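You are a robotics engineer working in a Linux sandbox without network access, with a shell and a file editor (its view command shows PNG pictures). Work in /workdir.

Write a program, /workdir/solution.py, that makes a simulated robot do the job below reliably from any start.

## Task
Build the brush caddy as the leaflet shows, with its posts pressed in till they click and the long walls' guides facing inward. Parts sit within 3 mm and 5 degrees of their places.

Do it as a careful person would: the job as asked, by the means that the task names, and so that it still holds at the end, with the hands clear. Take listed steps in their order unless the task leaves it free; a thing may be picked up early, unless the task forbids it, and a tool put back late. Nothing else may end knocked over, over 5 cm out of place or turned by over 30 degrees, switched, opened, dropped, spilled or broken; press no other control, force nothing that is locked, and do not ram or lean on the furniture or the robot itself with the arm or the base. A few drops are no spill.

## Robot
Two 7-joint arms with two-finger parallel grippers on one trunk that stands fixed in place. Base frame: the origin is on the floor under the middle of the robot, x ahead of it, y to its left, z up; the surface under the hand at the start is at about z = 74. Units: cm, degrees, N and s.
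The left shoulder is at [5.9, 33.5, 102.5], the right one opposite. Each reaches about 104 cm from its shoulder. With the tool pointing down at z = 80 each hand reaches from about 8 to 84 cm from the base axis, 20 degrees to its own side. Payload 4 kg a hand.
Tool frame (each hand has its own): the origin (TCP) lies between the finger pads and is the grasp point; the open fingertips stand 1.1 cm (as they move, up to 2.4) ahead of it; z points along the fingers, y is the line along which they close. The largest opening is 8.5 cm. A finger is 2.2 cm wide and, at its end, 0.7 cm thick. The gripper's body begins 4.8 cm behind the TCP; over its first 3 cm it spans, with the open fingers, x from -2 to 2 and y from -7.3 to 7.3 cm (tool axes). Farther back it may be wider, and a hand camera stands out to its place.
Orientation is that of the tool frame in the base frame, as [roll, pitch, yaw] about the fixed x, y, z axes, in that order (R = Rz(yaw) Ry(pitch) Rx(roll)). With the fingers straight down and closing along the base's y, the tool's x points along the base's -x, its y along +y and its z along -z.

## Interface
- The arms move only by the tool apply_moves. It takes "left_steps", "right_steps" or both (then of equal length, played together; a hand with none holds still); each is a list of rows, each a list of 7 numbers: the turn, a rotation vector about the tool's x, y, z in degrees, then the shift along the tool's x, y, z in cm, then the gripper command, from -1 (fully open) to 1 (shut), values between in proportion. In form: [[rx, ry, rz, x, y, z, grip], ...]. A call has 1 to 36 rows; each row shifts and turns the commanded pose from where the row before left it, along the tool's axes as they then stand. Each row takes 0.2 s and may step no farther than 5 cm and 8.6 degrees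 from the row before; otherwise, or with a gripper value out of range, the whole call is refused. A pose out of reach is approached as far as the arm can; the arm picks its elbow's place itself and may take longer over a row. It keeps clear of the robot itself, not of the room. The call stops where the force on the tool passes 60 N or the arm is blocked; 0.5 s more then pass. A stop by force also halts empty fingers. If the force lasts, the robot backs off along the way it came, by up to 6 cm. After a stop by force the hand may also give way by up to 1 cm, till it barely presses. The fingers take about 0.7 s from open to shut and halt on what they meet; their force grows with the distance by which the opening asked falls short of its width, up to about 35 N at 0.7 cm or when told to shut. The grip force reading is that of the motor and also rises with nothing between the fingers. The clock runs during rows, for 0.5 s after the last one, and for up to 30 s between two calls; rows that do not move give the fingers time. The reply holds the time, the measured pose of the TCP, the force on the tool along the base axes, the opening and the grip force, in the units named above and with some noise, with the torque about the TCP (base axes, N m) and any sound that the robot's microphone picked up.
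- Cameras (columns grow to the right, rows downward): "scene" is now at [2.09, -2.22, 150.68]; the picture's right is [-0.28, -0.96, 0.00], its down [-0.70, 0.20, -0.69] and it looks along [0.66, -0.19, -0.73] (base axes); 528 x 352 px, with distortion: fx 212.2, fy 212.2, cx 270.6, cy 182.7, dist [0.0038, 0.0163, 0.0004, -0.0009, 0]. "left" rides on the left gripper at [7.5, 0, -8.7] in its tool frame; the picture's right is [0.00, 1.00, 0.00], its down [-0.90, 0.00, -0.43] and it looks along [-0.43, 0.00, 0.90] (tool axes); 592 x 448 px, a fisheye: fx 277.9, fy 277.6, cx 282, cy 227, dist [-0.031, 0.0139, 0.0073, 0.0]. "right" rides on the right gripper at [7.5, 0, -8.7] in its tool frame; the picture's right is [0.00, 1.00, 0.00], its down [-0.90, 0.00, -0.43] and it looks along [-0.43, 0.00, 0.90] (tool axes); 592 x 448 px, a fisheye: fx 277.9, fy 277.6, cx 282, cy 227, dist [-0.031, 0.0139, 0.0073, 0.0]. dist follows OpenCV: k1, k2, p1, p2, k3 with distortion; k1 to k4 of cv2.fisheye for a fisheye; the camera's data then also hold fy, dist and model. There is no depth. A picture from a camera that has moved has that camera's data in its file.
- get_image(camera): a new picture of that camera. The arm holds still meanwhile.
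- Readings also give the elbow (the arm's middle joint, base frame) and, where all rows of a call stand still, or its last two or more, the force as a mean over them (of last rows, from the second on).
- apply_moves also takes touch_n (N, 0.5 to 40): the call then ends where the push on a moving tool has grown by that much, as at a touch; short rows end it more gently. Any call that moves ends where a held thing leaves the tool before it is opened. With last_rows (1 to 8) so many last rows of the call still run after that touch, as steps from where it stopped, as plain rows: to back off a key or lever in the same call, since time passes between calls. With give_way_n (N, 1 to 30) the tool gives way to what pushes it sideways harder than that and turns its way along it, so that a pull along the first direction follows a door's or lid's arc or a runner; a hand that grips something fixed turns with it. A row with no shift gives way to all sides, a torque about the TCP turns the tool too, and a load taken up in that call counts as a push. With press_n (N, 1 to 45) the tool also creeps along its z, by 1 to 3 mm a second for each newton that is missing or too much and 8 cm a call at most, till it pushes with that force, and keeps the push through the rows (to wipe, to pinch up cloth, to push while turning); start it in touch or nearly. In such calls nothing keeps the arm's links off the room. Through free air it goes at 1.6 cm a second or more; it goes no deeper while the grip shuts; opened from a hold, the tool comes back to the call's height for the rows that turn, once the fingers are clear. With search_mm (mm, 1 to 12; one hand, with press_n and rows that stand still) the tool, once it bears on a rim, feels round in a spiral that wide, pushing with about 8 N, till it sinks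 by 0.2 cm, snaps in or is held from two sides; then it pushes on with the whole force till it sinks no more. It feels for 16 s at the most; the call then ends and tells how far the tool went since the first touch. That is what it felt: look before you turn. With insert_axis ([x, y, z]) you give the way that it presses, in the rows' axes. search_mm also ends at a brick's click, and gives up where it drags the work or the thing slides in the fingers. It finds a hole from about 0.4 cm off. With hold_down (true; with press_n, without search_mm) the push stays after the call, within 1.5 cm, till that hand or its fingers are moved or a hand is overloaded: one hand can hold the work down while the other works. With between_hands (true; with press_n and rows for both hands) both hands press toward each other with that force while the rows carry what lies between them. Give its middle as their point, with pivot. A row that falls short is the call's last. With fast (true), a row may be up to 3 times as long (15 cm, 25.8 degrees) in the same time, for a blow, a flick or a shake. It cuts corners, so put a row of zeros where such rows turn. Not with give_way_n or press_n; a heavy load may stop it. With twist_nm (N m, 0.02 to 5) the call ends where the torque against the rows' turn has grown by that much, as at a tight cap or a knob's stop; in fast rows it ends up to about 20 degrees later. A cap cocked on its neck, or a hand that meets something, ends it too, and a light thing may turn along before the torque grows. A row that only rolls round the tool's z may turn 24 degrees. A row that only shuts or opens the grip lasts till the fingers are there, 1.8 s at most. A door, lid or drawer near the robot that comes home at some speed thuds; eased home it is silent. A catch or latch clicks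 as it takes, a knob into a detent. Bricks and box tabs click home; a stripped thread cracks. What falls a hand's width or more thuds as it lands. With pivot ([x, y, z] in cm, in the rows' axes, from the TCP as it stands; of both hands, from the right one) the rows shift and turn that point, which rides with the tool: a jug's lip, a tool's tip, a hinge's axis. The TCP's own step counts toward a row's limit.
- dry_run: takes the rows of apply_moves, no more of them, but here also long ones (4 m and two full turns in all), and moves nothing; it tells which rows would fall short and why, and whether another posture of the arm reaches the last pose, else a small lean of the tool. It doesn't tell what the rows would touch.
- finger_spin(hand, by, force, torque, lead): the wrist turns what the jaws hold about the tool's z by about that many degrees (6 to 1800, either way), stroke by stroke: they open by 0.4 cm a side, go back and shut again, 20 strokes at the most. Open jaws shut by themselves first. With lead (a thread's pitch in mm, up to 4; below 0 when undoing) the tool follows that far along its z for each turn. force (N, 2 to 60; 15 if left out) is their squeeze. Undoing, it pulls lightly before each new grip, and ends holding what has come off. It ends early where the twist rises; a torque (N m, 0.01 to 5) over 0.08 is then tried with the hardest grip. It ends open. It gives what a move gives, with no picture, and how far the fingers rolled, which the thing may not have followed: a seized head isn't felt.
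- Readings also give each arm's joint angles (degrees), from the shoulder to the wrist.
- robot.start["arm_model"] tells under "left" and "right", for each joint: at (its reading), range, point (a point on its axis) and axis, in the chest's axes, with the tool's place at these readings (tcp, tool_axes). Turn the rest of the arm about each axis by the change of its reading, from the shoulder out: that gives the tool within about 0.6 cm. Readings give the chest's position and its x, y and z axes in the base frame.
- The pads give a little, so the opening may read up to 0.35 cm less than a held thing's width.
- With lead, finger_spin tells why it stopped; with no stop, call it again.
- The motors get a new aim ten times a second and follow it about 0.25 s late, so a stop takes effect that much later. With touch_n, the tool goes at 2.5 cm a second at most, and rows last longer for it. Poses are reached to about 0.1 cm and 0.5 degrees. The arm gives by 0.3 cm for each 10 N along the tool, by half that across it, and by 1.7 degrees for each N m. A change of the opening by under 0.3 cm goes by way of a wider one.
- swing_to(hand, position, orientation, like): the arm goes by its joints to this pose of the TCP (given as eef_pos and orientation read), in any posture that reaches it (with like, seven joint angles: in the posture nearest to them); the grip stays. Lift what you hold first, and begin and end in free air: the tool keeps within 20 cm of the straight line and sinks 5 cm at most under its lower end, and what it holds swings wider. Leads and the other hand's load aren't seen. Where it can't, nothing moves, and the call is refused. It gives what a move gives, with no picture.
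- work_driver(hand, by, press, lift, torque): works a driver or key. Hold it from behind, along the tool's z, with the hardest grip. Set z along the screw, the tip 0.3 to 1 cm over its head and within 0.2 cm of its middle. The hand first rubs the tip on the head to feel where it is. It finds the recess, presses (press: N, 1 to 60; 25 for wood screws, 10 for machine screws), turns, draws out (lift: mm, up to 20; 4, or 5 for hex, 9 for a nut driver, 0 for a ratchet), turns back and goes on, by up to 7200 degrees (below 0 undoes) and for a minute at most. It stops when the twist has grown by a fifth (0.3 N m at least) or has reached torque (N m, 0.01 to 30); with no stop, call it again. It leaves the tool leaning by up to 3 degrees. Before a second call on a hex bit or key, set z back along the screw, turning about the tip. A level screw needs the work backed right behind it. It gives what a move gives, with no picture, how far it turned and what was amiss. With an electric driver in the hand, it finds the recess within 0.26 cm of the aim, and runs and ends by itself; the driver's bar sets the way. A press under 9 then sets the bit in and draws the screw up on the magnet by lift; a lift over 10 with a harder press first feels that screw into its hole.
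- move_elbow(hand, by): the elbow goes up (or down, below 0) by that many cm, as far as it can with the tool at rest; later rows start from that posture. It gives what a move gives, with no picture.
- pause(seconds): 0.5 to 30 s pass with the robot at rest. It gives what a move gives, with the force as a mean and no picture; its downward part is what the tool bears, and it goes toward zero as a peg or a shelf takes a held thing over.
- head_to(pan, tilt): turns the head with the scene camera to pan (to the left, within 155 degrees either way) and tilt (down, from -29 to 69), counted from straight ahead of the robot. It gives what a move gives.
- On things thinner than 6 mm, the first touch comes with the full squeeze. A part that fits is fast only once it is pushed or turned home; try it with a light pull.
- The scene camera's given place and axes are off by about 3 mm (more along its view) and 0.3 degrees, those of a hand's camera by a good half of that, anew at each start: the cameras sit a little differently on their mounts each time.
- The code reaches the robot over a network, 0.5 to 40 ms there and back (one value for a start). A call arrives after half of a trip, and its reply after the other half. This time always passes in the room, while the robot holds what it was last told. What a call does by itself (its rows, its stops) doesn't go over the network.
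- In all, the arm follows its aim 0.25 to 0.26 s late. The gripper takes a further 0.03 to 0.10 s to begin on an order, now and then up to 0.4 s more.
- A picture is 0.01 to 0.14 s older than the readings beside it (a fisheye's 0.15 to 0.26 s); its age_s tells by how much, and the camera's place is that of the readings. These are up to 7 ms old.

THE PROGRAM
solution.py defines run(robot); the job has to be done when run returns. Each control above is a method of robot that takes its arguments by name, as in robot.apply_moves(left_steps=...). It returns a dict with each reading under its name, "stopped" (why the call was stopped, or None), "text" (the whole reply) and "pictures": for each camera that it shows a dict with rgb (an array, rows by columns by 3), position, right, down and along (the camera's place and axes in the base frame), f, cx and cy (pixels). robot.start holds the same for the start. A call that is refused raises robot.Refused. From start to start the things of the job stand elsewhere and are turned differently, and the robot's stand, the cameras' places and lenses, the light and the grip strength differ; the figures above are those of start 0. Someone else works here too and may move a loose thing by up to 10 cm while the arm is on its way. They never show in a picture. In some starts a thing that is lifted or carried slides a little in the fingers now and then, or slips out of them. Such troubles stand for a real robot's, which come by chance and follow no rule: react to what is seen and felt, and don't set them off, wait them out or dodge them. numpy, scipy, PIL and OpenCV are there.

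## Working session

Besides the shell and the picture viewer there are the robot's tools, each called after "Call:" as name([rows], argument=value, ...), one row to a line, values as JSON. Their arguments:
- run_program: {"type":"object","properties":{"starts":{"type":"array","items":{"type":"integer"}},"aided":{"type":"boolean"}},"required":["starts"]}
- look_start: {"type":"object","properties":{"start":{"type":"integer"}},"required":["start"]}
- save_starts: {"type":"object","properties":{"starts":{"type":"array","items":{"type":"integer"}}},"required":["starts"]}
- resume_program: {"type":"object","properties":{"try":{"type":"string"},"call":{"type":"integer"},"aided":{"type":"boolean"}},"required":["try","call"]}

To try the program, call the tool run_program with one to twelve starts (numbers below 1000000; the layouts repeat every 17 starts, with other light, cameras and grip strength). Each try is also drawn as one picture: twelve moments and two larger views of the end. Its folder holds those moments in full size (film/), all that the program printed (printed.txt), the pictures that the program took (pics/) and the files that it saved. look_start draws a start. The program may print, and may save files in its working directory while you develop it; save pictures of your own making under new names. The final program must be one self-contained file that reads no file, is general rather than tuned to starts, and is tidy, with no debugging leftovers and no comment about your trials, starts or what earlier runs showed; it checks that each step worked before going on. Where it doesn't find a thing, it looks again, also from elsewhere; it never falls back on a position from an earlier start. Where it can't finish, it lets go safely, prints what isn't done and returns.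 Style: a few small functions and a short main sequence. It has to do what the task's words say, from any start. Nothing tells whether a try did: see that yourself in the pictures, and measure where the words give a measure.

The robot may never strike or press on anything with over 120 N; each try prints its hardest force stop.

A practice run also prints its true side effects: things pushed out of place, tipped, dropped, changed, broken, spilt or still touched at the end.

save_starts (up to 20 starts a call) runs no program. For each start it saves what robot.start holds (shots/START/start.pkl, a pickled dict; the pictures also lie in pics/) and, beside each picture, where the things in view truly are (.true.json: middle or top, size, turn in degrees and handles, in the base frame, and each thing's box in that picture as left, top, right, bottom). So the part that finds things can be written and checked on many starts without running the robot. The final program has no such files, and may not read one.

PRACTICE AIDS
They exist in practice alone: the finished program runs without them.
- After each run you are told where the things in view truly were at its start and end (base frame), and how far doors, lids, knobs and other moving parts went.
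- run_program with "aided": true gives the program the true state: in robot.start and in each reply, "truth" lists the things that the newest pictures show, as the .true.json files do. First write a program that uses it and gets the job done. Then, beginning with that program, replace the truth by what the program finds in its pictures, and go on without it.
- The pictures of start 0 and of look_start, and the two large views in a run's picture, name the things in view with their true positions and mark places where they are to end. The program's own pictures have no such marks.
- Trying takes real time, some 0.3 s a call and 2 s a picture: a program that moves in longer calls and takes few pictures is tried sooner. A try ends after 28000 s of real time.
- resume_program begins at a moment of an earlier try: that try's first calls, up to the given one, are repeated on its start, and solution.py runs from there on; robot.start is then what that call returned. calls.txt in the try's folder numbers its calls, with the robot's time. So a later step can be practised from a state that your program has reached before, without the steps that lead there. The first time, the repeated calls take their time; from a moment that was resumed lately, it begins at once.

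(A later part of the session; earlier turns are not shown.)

Call:
run_program(starts=[60,61,62,63,64,65,66,67,68,69,70,71])

```text
start 60: the program ran to its end; ended at 1076 s after 498 calls; force stops 0; side effects: none; picture: runs/039_start60/film.png
truly, at the start (base frame, cm): caddy base middle [66.0, 8.0, 74.8], turned -90.0 degrees; drain grate middle [53.7, 8.3, 74.9], turned 179.0 degrees; long wall panel middle [73.5, 38.4, 78.9], turned -88.0 degrees; end wall panel middle [62.1, 43.7, 78.9], turned -88.0 degrees; long wall panel middle [68.0, 38.1, 78.9], turned -88.0 degrees; end wall panel middle [62.5, 32.1, 78.9], turned -88.0 degrees; dividing panel middle [55.8, 37.6, 78.4], turned -88.0 degrees; top rim middle [66.9, -18.1, 77.0], turned -96.0 degrees; corner post middle [76.1, -10.1, 80.2], turned -96.0 degrees; corner post middle [75.4, -16.0, 80.2], turned -96.0 degrees; corner post middle [74.7, -22.0, 80.2], turned -96.0 degrees; corner post middle [74.1, -28.0, 80.2], turned -96.0 degrees; post block middle [65.1, -17.9, 75.3], turned -96.0 degrees; panel rack middle [63.3, 37.9, 74.9], turned -88.0 degrees; caddy leaflet middle [93.1, -17.6, 87.3], turned -85.0 degrees
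truly, at the end (base frame, cm): caddy base middle [66.0, 8.1, 74.8], turned -90.0 degrees; drain grate middle [66.1, 8.1, 75.5], turned 90.0 degrees; long wall panel middle [73.8, 38.3, 78.9], turned -88.0 degrees; end wall panel middle [61.9, 43.7, 78.9], turned -88.0 degrees; long wall panel middle [68.7, 40.0, 76.2], turned -86.0 degrees; end wall panel middle [62.3, 32.1, 78.9], turned -88.0 degrees; dividing panel middle [55.8, 37.6, 78.4], turned -88.0 degrees; top rim middle [66.9, -18.1, 77.0], turned -96.0 degrees; corner post middle [70.0, 0.7, 80.2], turned -90.0 degrees; corner post middle [62.2, 0.7, 80.2], turned -90.0 degrees; corner post middle [69.9, 15.5, 80.2], turned -179.0 degrees; corner post middle [62.1, 15.5, 80.2], turned -90.0 degrees; panel rack middle [63.3, 37.9, 74.9], turned -88.0 degrees; post block middle [65.1, -17.9, 75.3], turned -96.0 degrees
Looking again, since the long wall slipped out.
Looking again, since the long wall was not gripped.
Looking again, since the long wall was not gripped.
Looking again, since the long wall was not gripped.
Looking again, since the long wall was not gripped.
Looking again, since the long wall was not gripped.
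Looking again, since the long wall was not gripped.
Looking again, since the long wall was not gripped.
Stopped, since the long wall could not be set in. Not set in: long wall, long wall, end wall, end wall, divider, top rim

start 61: the program ran to its end; ended at 534 s after 302 calls; force stops 0; side effects: none; picture: runs/039_start61/film.png
truly, at the start (base frame, cm): caddy base middle [50.1, -4.4, 74.8], turned 103.0 degrees; drain grate middle [69.9, -15.7, 74.9], turned 89.0 degrees; long wall panel middle [68.3, 23.9, 78.9], turned -86.0 degrees; end wall panel middle [56.6, 28.9, 78.9], turned -86.0 degrees; long wall panel middle [62.8, 23.5, 78.9], turned -86.0 degrees; end wall panel middle [57.5, 17.3, 78.9], turned -86.0 degrees; dividing panel middle [50.6, 22.6, 78.4], turned -86.0 degrees; top rim middle [63.5, -35.1, 77.0], turned -86.0 degrees; corner post middle [71.1, -25.6, 80.2], turned -86.0 degrees; corner post middle [71.5, -31.5, 80.2], turned -86.0 degrees; corner post middle [71.9, -37.5, 80.2], turned -86.0 degrees; corner post middle [72.4, -43.5, 80.2], turned -86.0 degrees; panel rack middle [58.0, 23.2, 74.9], turned -86.0 degrees; post block middle [61.7, -35.2, 75.3], turned -86.0 degrees
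truly, at the end (base frame, cm): caddy base middle [49.9, -4.3, 74.8], turned 104.0 degrees; drain grate middle [49.8, -4.3, 75.5], turned 103.0 degrees; long wall panel middle [53.5, -3.5, 79.9], turned -76.0 degrees; end wall panel middle [48.2, 2.9, 79.9], turned -166.0 degrees; long wall panel middle [46.4, -5.2, 79.9], turned 104.0 degrees; end wall panel middle [51.7, -11.5, 79.9], turned 14.0 degrees; dividing panel middle [50.0, -4.4, 80.2], turned 13.0 degrees; top rim middle [49.9, -4.4, 85.0], turned -77.0 degrees; corner post middle [55.4, -10.6, 80.2], turned -77.0 degrees; corner post middle [47.8, -12.5, 80.2], turned -77.0 degrees; corner post middle [52.0, 3.8, 80.2], turned -77.0 degrees; corner post middle [44.4, 1.9, 80.2], turned -167.0 degrees; post block middle [61.8, -35.2, 75.3], turned -86.0 degrees; panel rack middle [58.0, 23.2, 74.9], turned -86.0 degrees
The caddy is built.

start 62: the program ran to its end; ended at 661 s after 372 calls; force stops 0; side effects: none; picture: runs/039_start62/film.png
truly, at the start (base frame, cm): caddy base middle [57.7, 0.1, 74.8], turned -79.0 degrees; drain grate middle [49.0, -2.9, 75.7], turned 81.0 degrees; long wall panel middle [68.0, 28.1, 78.9], turned -89.0 degrees; end wall panel middle [56.7, 33.8, 78.9], turned -89.0 degrees; long wall panel middle [62.5, 28.1, 78.9], turned -89.0 degrees; end wall panel middle [56.8, 22.2, 78.9], turned -89.0 degrees; dividing panel middle [50.3, 27.9, 78.4], turned -89.0 degrees; top rim middle [58.9, -29.1, 77.0], turned -90.0 degrees; corner post middle [67.1, -20.1, 80.2], turned -90.0 degrees; corner post middle [67.1, -26.1, 80.2], turned -90.0 degrees; corner post middle [67.1, -32.1, 80.2], turned -90.0 degrees; corner post middle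 [67.2, -38.1, 80.2], turned -90.0 degrees; post block middle [57.1, -29.1, 75.3], turned -90.0 degrees; panel rack middle [57.8, 28.0, 74.9], turned -89.0 degrees; caddy leaflet middle [86.6, -20.1, 87.3], turned -91.0 degrees
truly, at the end (base frame, cm): caddy base middle [57.7, 0.2, 74.8], turned -79.0 degrees; drain grate middle [57.8, 0.2, 75.5], turned -78.0 degrees; long wall panel middle [61.2, 0.9, 79.9], turned -78.0 degrees; end wall panel middle [56.3, 7.4, 79.9], turned -168.0 degrees; long wall panel middle [54.2, -0.6, 79.9], turned 102.0 degrees; end wall panel middle [59.1, -7.0, 79.9], turned 11.0 degrees; dividing panel middle [57.8, 0.2, 80.2], turned 12.0 degrees; top rim middle [57.8, 0.2, 85.0], turned 102.0 degrees; corner post middle [63.0, -6.3, 80.2], turned -78.0 degrees; corner post middle [55.4, -7.9, 80.2], turned -78.0 degrees; corner post middle [60.1, 8.2, 80.2], turned 11.0 degrees; corner post middle [52.4, 6.6, 80.2], turned -79.0 degrees; post block middle [57.1, -29.1, 75.3], turned -90.0 degrees; panel rack middle [57.8, 28.0, 74.9], turned -89.0 degrees
The caddy is built.

start 63: the program ran to its end; ended at 555 s after 301 calls; force stops 0; side effects: none; picture: runs/039_start63/film.png
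truly, at the start (base frame, cm): caddy base middle [54.0, 4.3, 74.8], turned -105.0 degrees; drain grate middle [64.3, -42.9, 75.7], turned -72.0 degrees; long wall panel middle [61.1, 32.9, 78.9], turned -91.0 degrees; end wall panel middle [50.0, 39.0, 78.9], turned -91.0 degrees; long wall panel middle [55.6, 33.0, 78.9], turned -91.0 degrees; end wall panel middle [49.7, 27.4, 78.9], turned -91.0 degrees; dividing panel middle [43.4, 33.3, 78.4], turned -91.0 degrees; top rim middle [56.9, -23.2, 77.0], turned -97.0 degrees; corner post middle [66.2, -15.4, 80.2], turned -97.0 degrees; corner post middle [65.4, -21.3, 80.2], turned -97.0 degrees; corner post middle [64.6, -27.3, 80.2], turned -97.0 degrees; corner post middle [63.8, -33.2, 80.2], turned -97.0 degrees; panel rack middle [50.9, 33.1, 74.9], turned -91.0 degrees; post block middle [55.1, -23.0, 75.3], turned -97.0 degrees
truly, at the end (base frame, cm): caddy base middle [53.7, 4.2, 74.8], turned -104.0 degrees; drain grate middle [53.6, 4.1, 75.5], turned -104.0 degrees; long wall panel middle [50.1, 5.1, 79.9], turned 76.0 degrees; end wall panel middle [51.9, -3.0, 79.9], turned -14.0 degrees; long wall panel middle [57.1, 3.3, 79.9], turned -104.0 degrees; end wall panel middle [55.4, 11.3, 79.9], turned -14.0 degrees; dividing panel middle [53.6, 4.2, 80.2], turned -14.0 degrees; top rim middle [53.6, 4.1, 85.0], turned 76.0 degrees; corner post middle [51.7, 12.3, 80.2], turned 165.0 degrees; corner post middle [59.3, 10.4, 80.2], turned -105.0 degrees; corner post middle [48.1, -2.1, 80.2], turned -14.0 degrees; corner post middle [55.6, -4.0, 80.2], turned -14.0 degrees; panel rack middle [50.8, 33.2, 74.9], turned -92.0 degrees; post block middle [55.1, -23.0, 75.3], turned -98.0 degrees
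The caddy is built.

start 64: the program ran to its end; ended at 530 s after 301 calls; force stops 0; side effects: none; picture: runs/039_start64/film.png
truly, at the start (base frame, cm): caddy base middle [52.6, 4.8, 74.8], turned -167.0 degrees; drain grate middle [70.2, -41.3, 74.9], turned -160.0 degrees; long wall panel middle [69.2, 32.0, 78.9], turned -90.0 degrees; end wall panel middle [58.0, 37.8, 78.9], turned -90.0 degrees; long wall panel middle [63.7, 32.0, 78.9], turned -90.0 degrees; end wall panel middle [58.0, 26.2, 78.9], turned -90.0 degrees; dividing panel middle [51.5, 32.0, 78.4], turned -90.0 degrees; top rim middle [60.6, -26.1, 77.0], turned -84.0 degrees; corner post middle [67.9, -16.4, 80.2], turned -84.0 degrees; corner post middle [68.5, -22.4, 80.2], turned -84.0 degrees; corner post middle [69.0, -28.3, 80.2], turned -84.0 degrees; corner post middle [69.6, -34.3, 80.2], turned -84.0 degrees; panel rack middle [59.0, 32.0, 74.9], turned -90.0 degrees; post block middle [58.8, -26.3, 75.3], turned -84.0 degrees
truly, at the end (base frame, cm): caddy base middle [52.6, 4.7, 74.8], turned -167.0 degrees; drain grate middle [52.7, 4.6, 75.5], turned -167.0 degrees; long wall panel middle [51.7, 8.2, 79.9], turned 13.0 degrees; end wall panel middle [45.4, 3.0, 79.9], turned -77.0 degrees; long wall panel middle [53.4, 1.2, 79.9], turned -167.0 degrees; end wall panel middle [59.8, 6.3, 79.9], turned -77.0 degrees; dividing panel middle [52.6, 4.7, 80.2], turned 103.0 degrees; top rim middle [52.7, 4.7, 85.0], turned -167.0 degrees; corner post middle [59.0, 10.2, 80.2], turned -167.0 degrees; corner post middle [60.7, 2.6, 80.2], turned -167.0 degrees; corner post middle [44.6, 6.8, 80.2], turned -76.0 degrees; corner post middle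 [46.3, -0.8, 80.2], turned -77.0 degrees; panel rack middle [58.9, 32.0, 74.9], turned -90.0 degrees; post block middle [58.8, -26.3, 75.3], turned -84.0 degrees
The caddy is built.

start 65: the program ran to its end; ended at 863 s after 444 calls; force stops 0; side effects: none; picture: runs/039_start65/film.png
truly, at the start (base frame, cm): caddy base middle [60.4, -3.9, 74.8], turned 178.0 degrees; drain grate middle [42.5, 4.2, 74.9], turned 167.0 degrees; long wall panel middle [64.2, 32.0, 78.9], turned -90.0 degrees; end wall panel middle [53.0, 37.8, 78.9], turned -90.0 degrees; long wall panel middle [58.7, 32.0, 78.9], turned -90.0 degrees; end wall panel middle [53.0, 26.2, 78.9], turned -90.0 degrees; dividing panel middle [46.5, 32.0, 78.4], turned -90.0 degrees; top rim middle [52.6, -26.2, 77.0], turned -87.0 degrees; corner post middle [60.2, -16.7, 80.2], turned -87.0 degrees; corner post middle [60.6, -22.7, 80.2], turned -87.0 degrees; corner post middle [60.9, -28.7, 80.2], turned -87.0 degrees; corner post middle [61.3, -34.7, 80.2], turned -87.0 degrees; post block middle [50.8, -26.3, 75.3], turned -87.0 degrees; panel rack middle [54.0, 32.0, 74.9], turned -90.0 degrees; caddy leaflet middle [83.1, -12.8, 87.3], turned -87.0 degrees; yellow dishcloth middle [81.1, 19.0, 75.9]
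truly, at the end (base frame, cm): caddy base middle [60.3, -3.8, 74.8], turned 178.0 degrees; drain grate middle [60.4, -3.7, 75.5], turned -2.0 degrees; long wall panel middle [60.3, -0.1, 79.9], turned -2.0 degrees; end wall panel middle [52.9, -3.6, 79.9], turned -92.0 degrees; long wall panel middle [60.1, -7.4, 79.9], turned 179.0 degrees; end wall panel middle [67.7, -3.9, 79.9], turned 88.0 degrees; dividing panel middle [60.2, -3.6, 80.2], turned -92.0 degrees; top rim middle [60.3, -3.7, 85.0], turned 179.0 degrees; corner post middle [67.8, -0.1, 80.2], turned 178.0 degrees; corner post middle [67.6, -7.9, 80.2], turned -1.0 degrees; corner post middle [53.0, 0.3, 80.2], turned -92.0 degrees; corner post middle [52.8, -7.5, 80.2], turned -92.0 degrees; panel rack middle [54.0, 32.0, 74.9], turned -90.0 degrees; post block middle [50.8, -26.3, 75.3], turned -87.0 degrees
Looking again, since the drain grate slipped out.
The caddy is built.

start 66: the program ran to its end; ended at 570 s after 302 calls; force stops 0; side effects: none; picture: runs/039_start66/film.png
truly, at the start (base frame, cm): caddy base middle [59.7, 3.4, 74.8], turned -75.0 degrees; drain grate middle [47.1, -18.0, 75.7], turned -92.0 degrees; long wall panel middle [67.2, 32.9, 78.9], turned -89.0 degrees; end wall panel middle [55.8, 38.4, 78.9], turned -89.0 degrees; long wall panel middle [61.7, 32.8, 78.9], turned -89.0 degrees; end wall panel middle [56.1, 26.8, 78.9], turned -89.0 degrees; dividing panel middle [49.4, 32.5, 78.4], turned -89.0 degrees; top rim middle [62.7, -23.4, 77.0], turned -82.0 degrees; corner post middle [69.5, -13.3, 80.2], turned -82.0 degrees; corner post middle [70.3, -19.2, 80.2], turned -82.0 degrees; corner post middle [71.2, -25.2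, 80.2], turned -82.0 degrees; corner post middle [72.1, -31.1, 80.2], turned -82.0 degrees; post block middle [60.9, -23.7, 75.3], turned -82.0 degrees; panel rack middle [56.9, 32.7, 74.9], turned -89.0 degrees; caddy leaflet middle [88.5, -28.0, 87.3], turned -91.0 degrees
truly, at the end (base frame, cm): caddy base middle [59.7, 3.2, 74.8], turned -75.0 degrees; drain grate middle [59.6, 3.1, 75.5], turned 105.0 degrees; long wall panel middle [63.2, 4.1, 79.9], turned -76.0 degrees; end wall panel middle [57.7, 10.3, 79.9], turned -165.0 degrees; long wall panel middle [56.1, 2.3, 79.9], turned 105.0 degrees; end wall panel middle [61.4, -4.0, 79.9], turned 15.0 degrees; dividing panel middle [59.7, 3.2, 80.2], turned 14.0 degrees; top rim middle [59.6, 3.1, 85.0], turned 104.0 degrees; corner post middle [65.3, -3.0, 80.2], turned -165.0 degrees; corner post middle [57.7, -5.0, 80.2], turned -76.0 degrees; corner post middle [61.6, 11.3, 80.2], turned 15.0 degrees; corner post middle [54.0, 9.3, 80.2], turned -75.0 degrees; panel rack middle [57.1, 32.7, 74.9], turned -89.0 degrees; post block middle [60.9, -23.7, 75.3], turned -82.0 degrees
The caddy is built.

start 67: the program ran to its end; ended at 607 s after 335 calls; force stops 0; side effects: none; picture: runs/039_start67/film.png
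truly, at the start (base frame, cm): caddy base middle [55.0, 4.4, 74.8], turned -83.0 degrees; drain grate middle [55.2, -7.3, 75.7], turned -152.0 degrees; long wall panel middle [64.2, 32.0, 78.9], turned -90.0 degrees; end wall panel middle [53.0, 37.8, 78.9], turned -90.0 degrees; long wall panel middle [58.7, 32.0, 78.9], turned -90.0 degrees; end wall panel middle [53.0, 26.2, 78.9], turned -90.0 degrees; dividing panel middle [46.5, 32.0, 78.4], turned -90.0 degrees; top rim middle [55.8, -26.0, 77.0], turned -90.0 degrees; corner post middle [64.0, -17.0, 80.2], turned -90.0 degrees; corner post middle [64.0, -23.0, 80.2], turned -90.0 degrees; corner post middle [64.0, -29.0, 80.2], turned -90.0 degrees; corner post middle [64.0, -35.0, 80.2], turned -90.0 degrees; panel rack middle [54.0, 32.0, 74.9], turned -90.0 degrees; post block middle [54.0, -26.0, 75.3], turned -90.0 degrees; caddy leaflet middle [84.0, -15.7, 87.3], turned -86.0 degrees; yellow dishcloth middle [81.1, 16.4, 76.5]
truly, at the end (base frame, cm): caddy base middle [54.7, 4.5, 74.8], turned -82.0 degrees; drain grate middle [54.7, 4.6, 75.5], turned 98.0 degrees; long wall panel middle [58.3, 4.9, 79.9], turned -82.0 degrees; end wall panel middle [53.7, 11.8, 79.9], turned -172.0 degrees; long wall panel middle [51.2, 3.9, 79.9], turned 98.0 degrees; end wall panel middle [55.7, -2.9, 79.9], turned -172.0 degrees; dividing panel middle [54.7, 4.4, 80.2], turned 8.0 degrees; top rim middle [54.7, 4.5, 85.0], turned -82.0 degrees; corner post middle [59.6, -2.3, 80.2], turned -82.0 degrees; corner post middle [51.9, -3.4, 80.2], turned -82.0 degrees; corner post middle [57.6, 12.3, 80.2], turned -172.0 degrees; corner post middle [49.9, 11.3, 80.2], turned -172.0 degrees; panel rack middle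 [54.0, 32.0, 74.9], turned -90.0 degrees; post block middle [54.0, -26.0, 75.3], turned -90.0 degrees
The caddy is built.

start 68: the program ran to its end; ended at 549 s after 302 calls; force stops 0; side effects: none; picture: runs/039_start68/film.png
truly, at the start (base frame, cm): caddy base middle [55.4, -9.7, 74.8], turned -94.0 degrees; drain grate middle [66.9, -18.2, 75.7], turned -80.0 degrees; long wall panel middle [64.2, 17.0, 78.9], turned -90.0 degrees; end wall panel middle [53.0, 22.8, 78.9], turned -90.0 degrees; long wall panel middle [58.7, 17.0, 78.9], turned -90.0 degrees; end wall panel middle [53.0, 11.2, 78.9], turned -90.0 degrees; dividing panel middle [46.5, 17.0, 78.4], turned -90.0 degrees; top rim middle [58.0, -36.3, 77.0], turned -88.0 degrees; corner post middle [65.9, -27.1, 80.2], turned -88.0 degrees; corner post middle [66.1, -33.1, 80.2], turned -88.0 degrees; corner post middle [66.3, -39.1, 80.2], turned -88.0 degrees; corner post middle [66.5, -45.1, 80.2], turned -88.0 degrees; panel rack middle [54.0, 17.0, 74.9], turned -90.0 degrees; yellow dishcloth middle [81.1, 1.4, 76.5]; red napkin middle [86.5, 23.9, 75.8]
truly, at the end (base frame, cm): caddy base middle [55.3, -9.5, 74.8], turned -94.0 degrees; drain grate middle [55.2, -9.4, 75.5], turned 86.0 degrees; long wall panel middle [51.6, -9.1, 79.9], turned 86.0 degrees; end wall panel middle [54.7, -16.9, 79.9], turned 176.0 degrees; long wall panel middle [58.8, -9.7, 79.9], turned -94.0 degrees; end wall panel middle [55.9, -2.1, 79.9], turned -4.0 degrees; dividing panel middle [55.3, -9.4, 80.2], turned 176.0 degrees; top rim middle [55.3, -9.5, 85.0], turned 86.0 degrees; corner post middle [51.9, -1.8, 80.2], turned -4.0 degrees; corner post middle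 [59.7, -2.4, 80.2], turned -4.0 degrees; corner post middle [50.8, -16.6, 80.2], turned -4.0 degrees; corner post middle [58.6, -17.2, 80.2], turned -5.0 degrees; post block middle [56.2, -36.4, 75.3], turned -88.0 degrees; panel rack middle [54.0, 17.0, 74.9], turned -90.0 degrees
The caddy is built.

start 69: the program ran to its end; ended at 749 s after 395 calls; force stops 0; side effects: none; picture: runs/039_start69/film.png
truly, at the start (base frame, cm): caddy base middle [48.4, -11.8, 74.8], turned -6.0 degrees; drain grate middle [48.6, -51.3, 75.7], turned 14.0 degrees; long wall panel middle [59.2, 22.0, 78.9], turned -90.0 degrees; end wall panel middle [48.0, 27.8, 78.9], turned -90.0 degrees; long wall panel middle [53.7, 22.0, 78.9], turned -90.0 degrees; end wall panel middle [48.0, 16.2, 78.9], turned -90.0 degrees; dividing panel middle [41.5, 22.0, 78.4], turned -90.0 degrees; top rim middle [48.8, -34.7, 77.0], turned -95.0 degrees; corner post middle [57.8, -26.5, 80.2], turned -95.0 degrees; corner post middle [57.2, -32.5, 80.2], turned -95.0 degrees; corner post middle [56.7, -38.5, 80.2], turned -95.0 degrees; corner post middle [56.1, -44.5, 80.2], turned -95.0 degrees; post block middle [47.0, -34.6, 75.3], turned -95.0 degrees; caddy leaflet middle [79.3, -27.8, 87.3], turned -95.0 degrees; panel rack middle [49.0, 22.0, 74.9], turned -90.0 degrees; yellow dishcloth middle [76.1, 6.4, 76.5]
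truly, at the end (base frame, cm): caddy base middle [48.5, -11.8, 74.8], turned -7.0 degrees; drain grate middle [48.4, -11.8, 75.5], turned -7.0 degrees; long wall panel middle [49.0, -8.2, 79.9], turned -7.0 degrees; end wall panel middle [41.2, -10.9, 79.9], turned -97.0 degrees; long wall panel middle [48.2, -15.4, 79.9], turned 173.0 degrees; end wall panel middle [55.9, -12.6, 79.9], turned -97.0 degrees; dividing panel middle [48.6, -11.9, 80.2], turned 83.0 degrees; top rim middle [48.5, -11.7, 85.0], turned 173.0 degrees; corner post middle [56.3, -8.8, 80.2], turned -97.0 degrees; corner post middle [55.4, -16.5, 80.2], turned -97.0 degrees; corner post middle [41.6, -7.1, 80.2], turned -7.0 degrees; corner post middle [40.7, -14.8, 80.2], turned -96.0 degrees; post block middle [47.0, -34.6, 75.3], turned -95.0 degrees; panel rack middle [48.8, 22.0, 74.9], turned -90.0 degrees; caddy leaflet middle [79.3, -27.8, 87.3], turned -95.0 degrees
Looking again, since the end wall slipped out.
The caddy is built.

start 70: the program ran to its end; ended at 521 s after 303 calls; force stops 0; side effects: none; picture: runs/039_start70/film.png
truly, at the start (base frame, cm): caddy base middle [47.4, -0.6, 74.8], turned -74.0 degrees; drain grate middle [39.3, 0.0, 76.1], turned -119.0 degrees; long wall panel middle [58.4, 28.4, 78.9], turned -88.0 degrees; end wall panel middle [46.9, 33.8, 78.9], turned -88.0 degrees; long wall panel middle [52.9, 28.2, 78.9], turned -88.0 degrees; end wall panel middle [47.3, 22.2, 78.9], turned -88.0 degrees; dividing panel middle [40.6, 27.8, 78.4], turned -88.0 degrees; top rim middle [55.4, -30.1, 77.0], turned -90.0 degrees; corner post middle [63.7, -21.1, 80.2], turned -90.0 degrees; corner post middle [63.7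, -27.1, 80.2], turned -90.0 degrees; corner post middle [63.6, -33.1, 80.2], turned -90.0 degrees; corner post middle [63.6, -39.1, 80.2], turned -90.0 degrees; panel rack middle [48.1, 28.0, 74.9], turned -88.0 degrees; yellow dishcloth middle [76.1, 11.4, 76.5]; post block middle [53.6, -30.1, 75.3], turned -90.0 degrees; red napkin middle [81.5, 33.9, 75.8]
truly, at the end (base frame, cm): caddy base middle [47.3, -0.6, 74.8], turned -74.0 degrees; drain grate middle [47.4, -0.6, 75.5], turned -74.0 degrees; long wall panel middle [50.9, 0.5, 79.9], turned -74.0 degrees; end wall panel middle [45.3, 6.5, 79.9], turned -164.0 degrees; long wall panel middle [43.8, -1.6, 79.9], turned 106.0 degrees; end wall panel middle [49.5, -7.7, 79.9], turned -163.0 degrees; dividing panel middle [47.2, -0.6, 80.2], turned 16.0 degrees; top rim middle [47.3, -0.6, 85.0], turned -74.0 degrees; corner post middle [53.2, -6.6, 80.2], turned -74.0 degrees; corner post middle [45.7, -8.8, 80.2], turned -73.0 degrees; corner post middle [49.0, 7.6, 80.2], turned -74.0 degrees; corner post middle [41.5, 5.4, 80.2], turned -163.0 degrees; panel rack middle [48.1, 28.0, 74.9], turned -88.0 degrees; post block middle [53.6, -30.1, 75.3], turned -90.0 degrees; caddy leaflet middle [80.1, -26.8, 87.3], turned -90.0 degrees
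The caddy is built.

start 71: the program ran to its end; ended at 663 s after 356 calls; force stops 0; side effects: none; picture: runs/039_start71/film.png
truly, at the start (base frame, cm): caddy base middle [58.6, -9.5, 74.8], turned 108.0 degrees; drain grate middle [74.0, -54.6, 75.7], turned 77.0 degrees; long wall panel middle [74.2, 22.0, 78.9], turned -90.0 degrees; end wall panel middle [63.0, 27.8, 78.9], turned -90.0 degrees; long wall panel middle [68.7, 22.0, 78.9], turned -90.0 degrees; end wall panel middle [63.0, 16.2, 78.9], turned -90.0 degrees; dividing panel middle [56.5, 22.0, 78.4], turned -90.0 degrees; top rim middle [65.8, -36.0, 77.0], turned -90.0 degrees; corner post middle [74.0, -27.0, 80.2], turned -90.0 degrees; corner post middle [74.0, -33.0, 80.2], turned -90.0 degrees; corner post middle [74.0, -39.0, 80.2], turned -90.0 degrees; corner post middle [74.0, -45.0, 80.2], turned -90.0 degrees; panel rack middle [64.0, 22.0, 74.9], turned -90.0 degrees
truly, at the end (base frame, cm): caddy base middle [58.6, -9.4, 74.8], turned 107.0 degrees; drain grate middle [58.5, -9.3, 75.5], turned -73.0 degrees; long wall panel middle [62.2, -8.3, 79.9], turned -73.0 degrees; end wall panel middle [56.5, -2.3, 79.9], turned -163.0 degrees; long wall panel middle [55.2, -10.5, 79.9], turned 107.0 degrees; end wall panel middle [60.9, -16.4, 79.9], turned 17.0 degrees; dividing panel middle [58.6, -9.5, 80.2], turned 17.0 degrees; top rim middle [58.6, -9.4, 85.0], turned -73.0 degrees; corner post middle [64.5, -15.3, 80.2], turned -72.0 degrees; corner post middle [57.1, -17.6, 80.2], turned -72.0 degrees; corner post middle [60.1, -1.1, 80.2], turned 17.0 degrees; corner post middle [52.7, -3.5, 80.2], turned -163.0 degrees; post block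 middle [64.0, -36.0, 75.3], turned -90.0 degrees; panel rack middle [64.0, 22.0, 74.9], turned -90.0 degrees
The caddy is built.
```

```bash
cd /workdir; cmp solution.py dev/solution_039.py && echo same; wc -l solution.py; ls runs | tail -15; ls runs/039_start60 runs/039_start62; cat runs/039_start60/printed.txt
```

```text
same
1211 solution.py
038_start214
038_start215
038_start216
039_start60
039_start61
039_start62
039_start63
039_start64
039_start65
039_start66
039_start67
039_start68
039_start69
039_start70
039_start71
runs/039_start60:
calls.txt
film
film.png
pics
printed.txt
solution.py

runs/039_start62:
calls.txt
film
film.png
pics
printed.txt
solution.py
Looking again, since the long wall slipped out.
Looking again, since the long wall was not gripped.
Looking again, since the long wall was not gripped.
Looking again, since the long wall was not gripped.
Looking again, since the long wall was not gripped.
Looking again, since the long wall was not gripped.
Looking again, since the long wall was not gripped.
Looking again, since the long wall was not gripped.
Stopped, since the long wall could not be set in. Not set in: long wall, long wall, end wall, end wall, divider, top rim
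```

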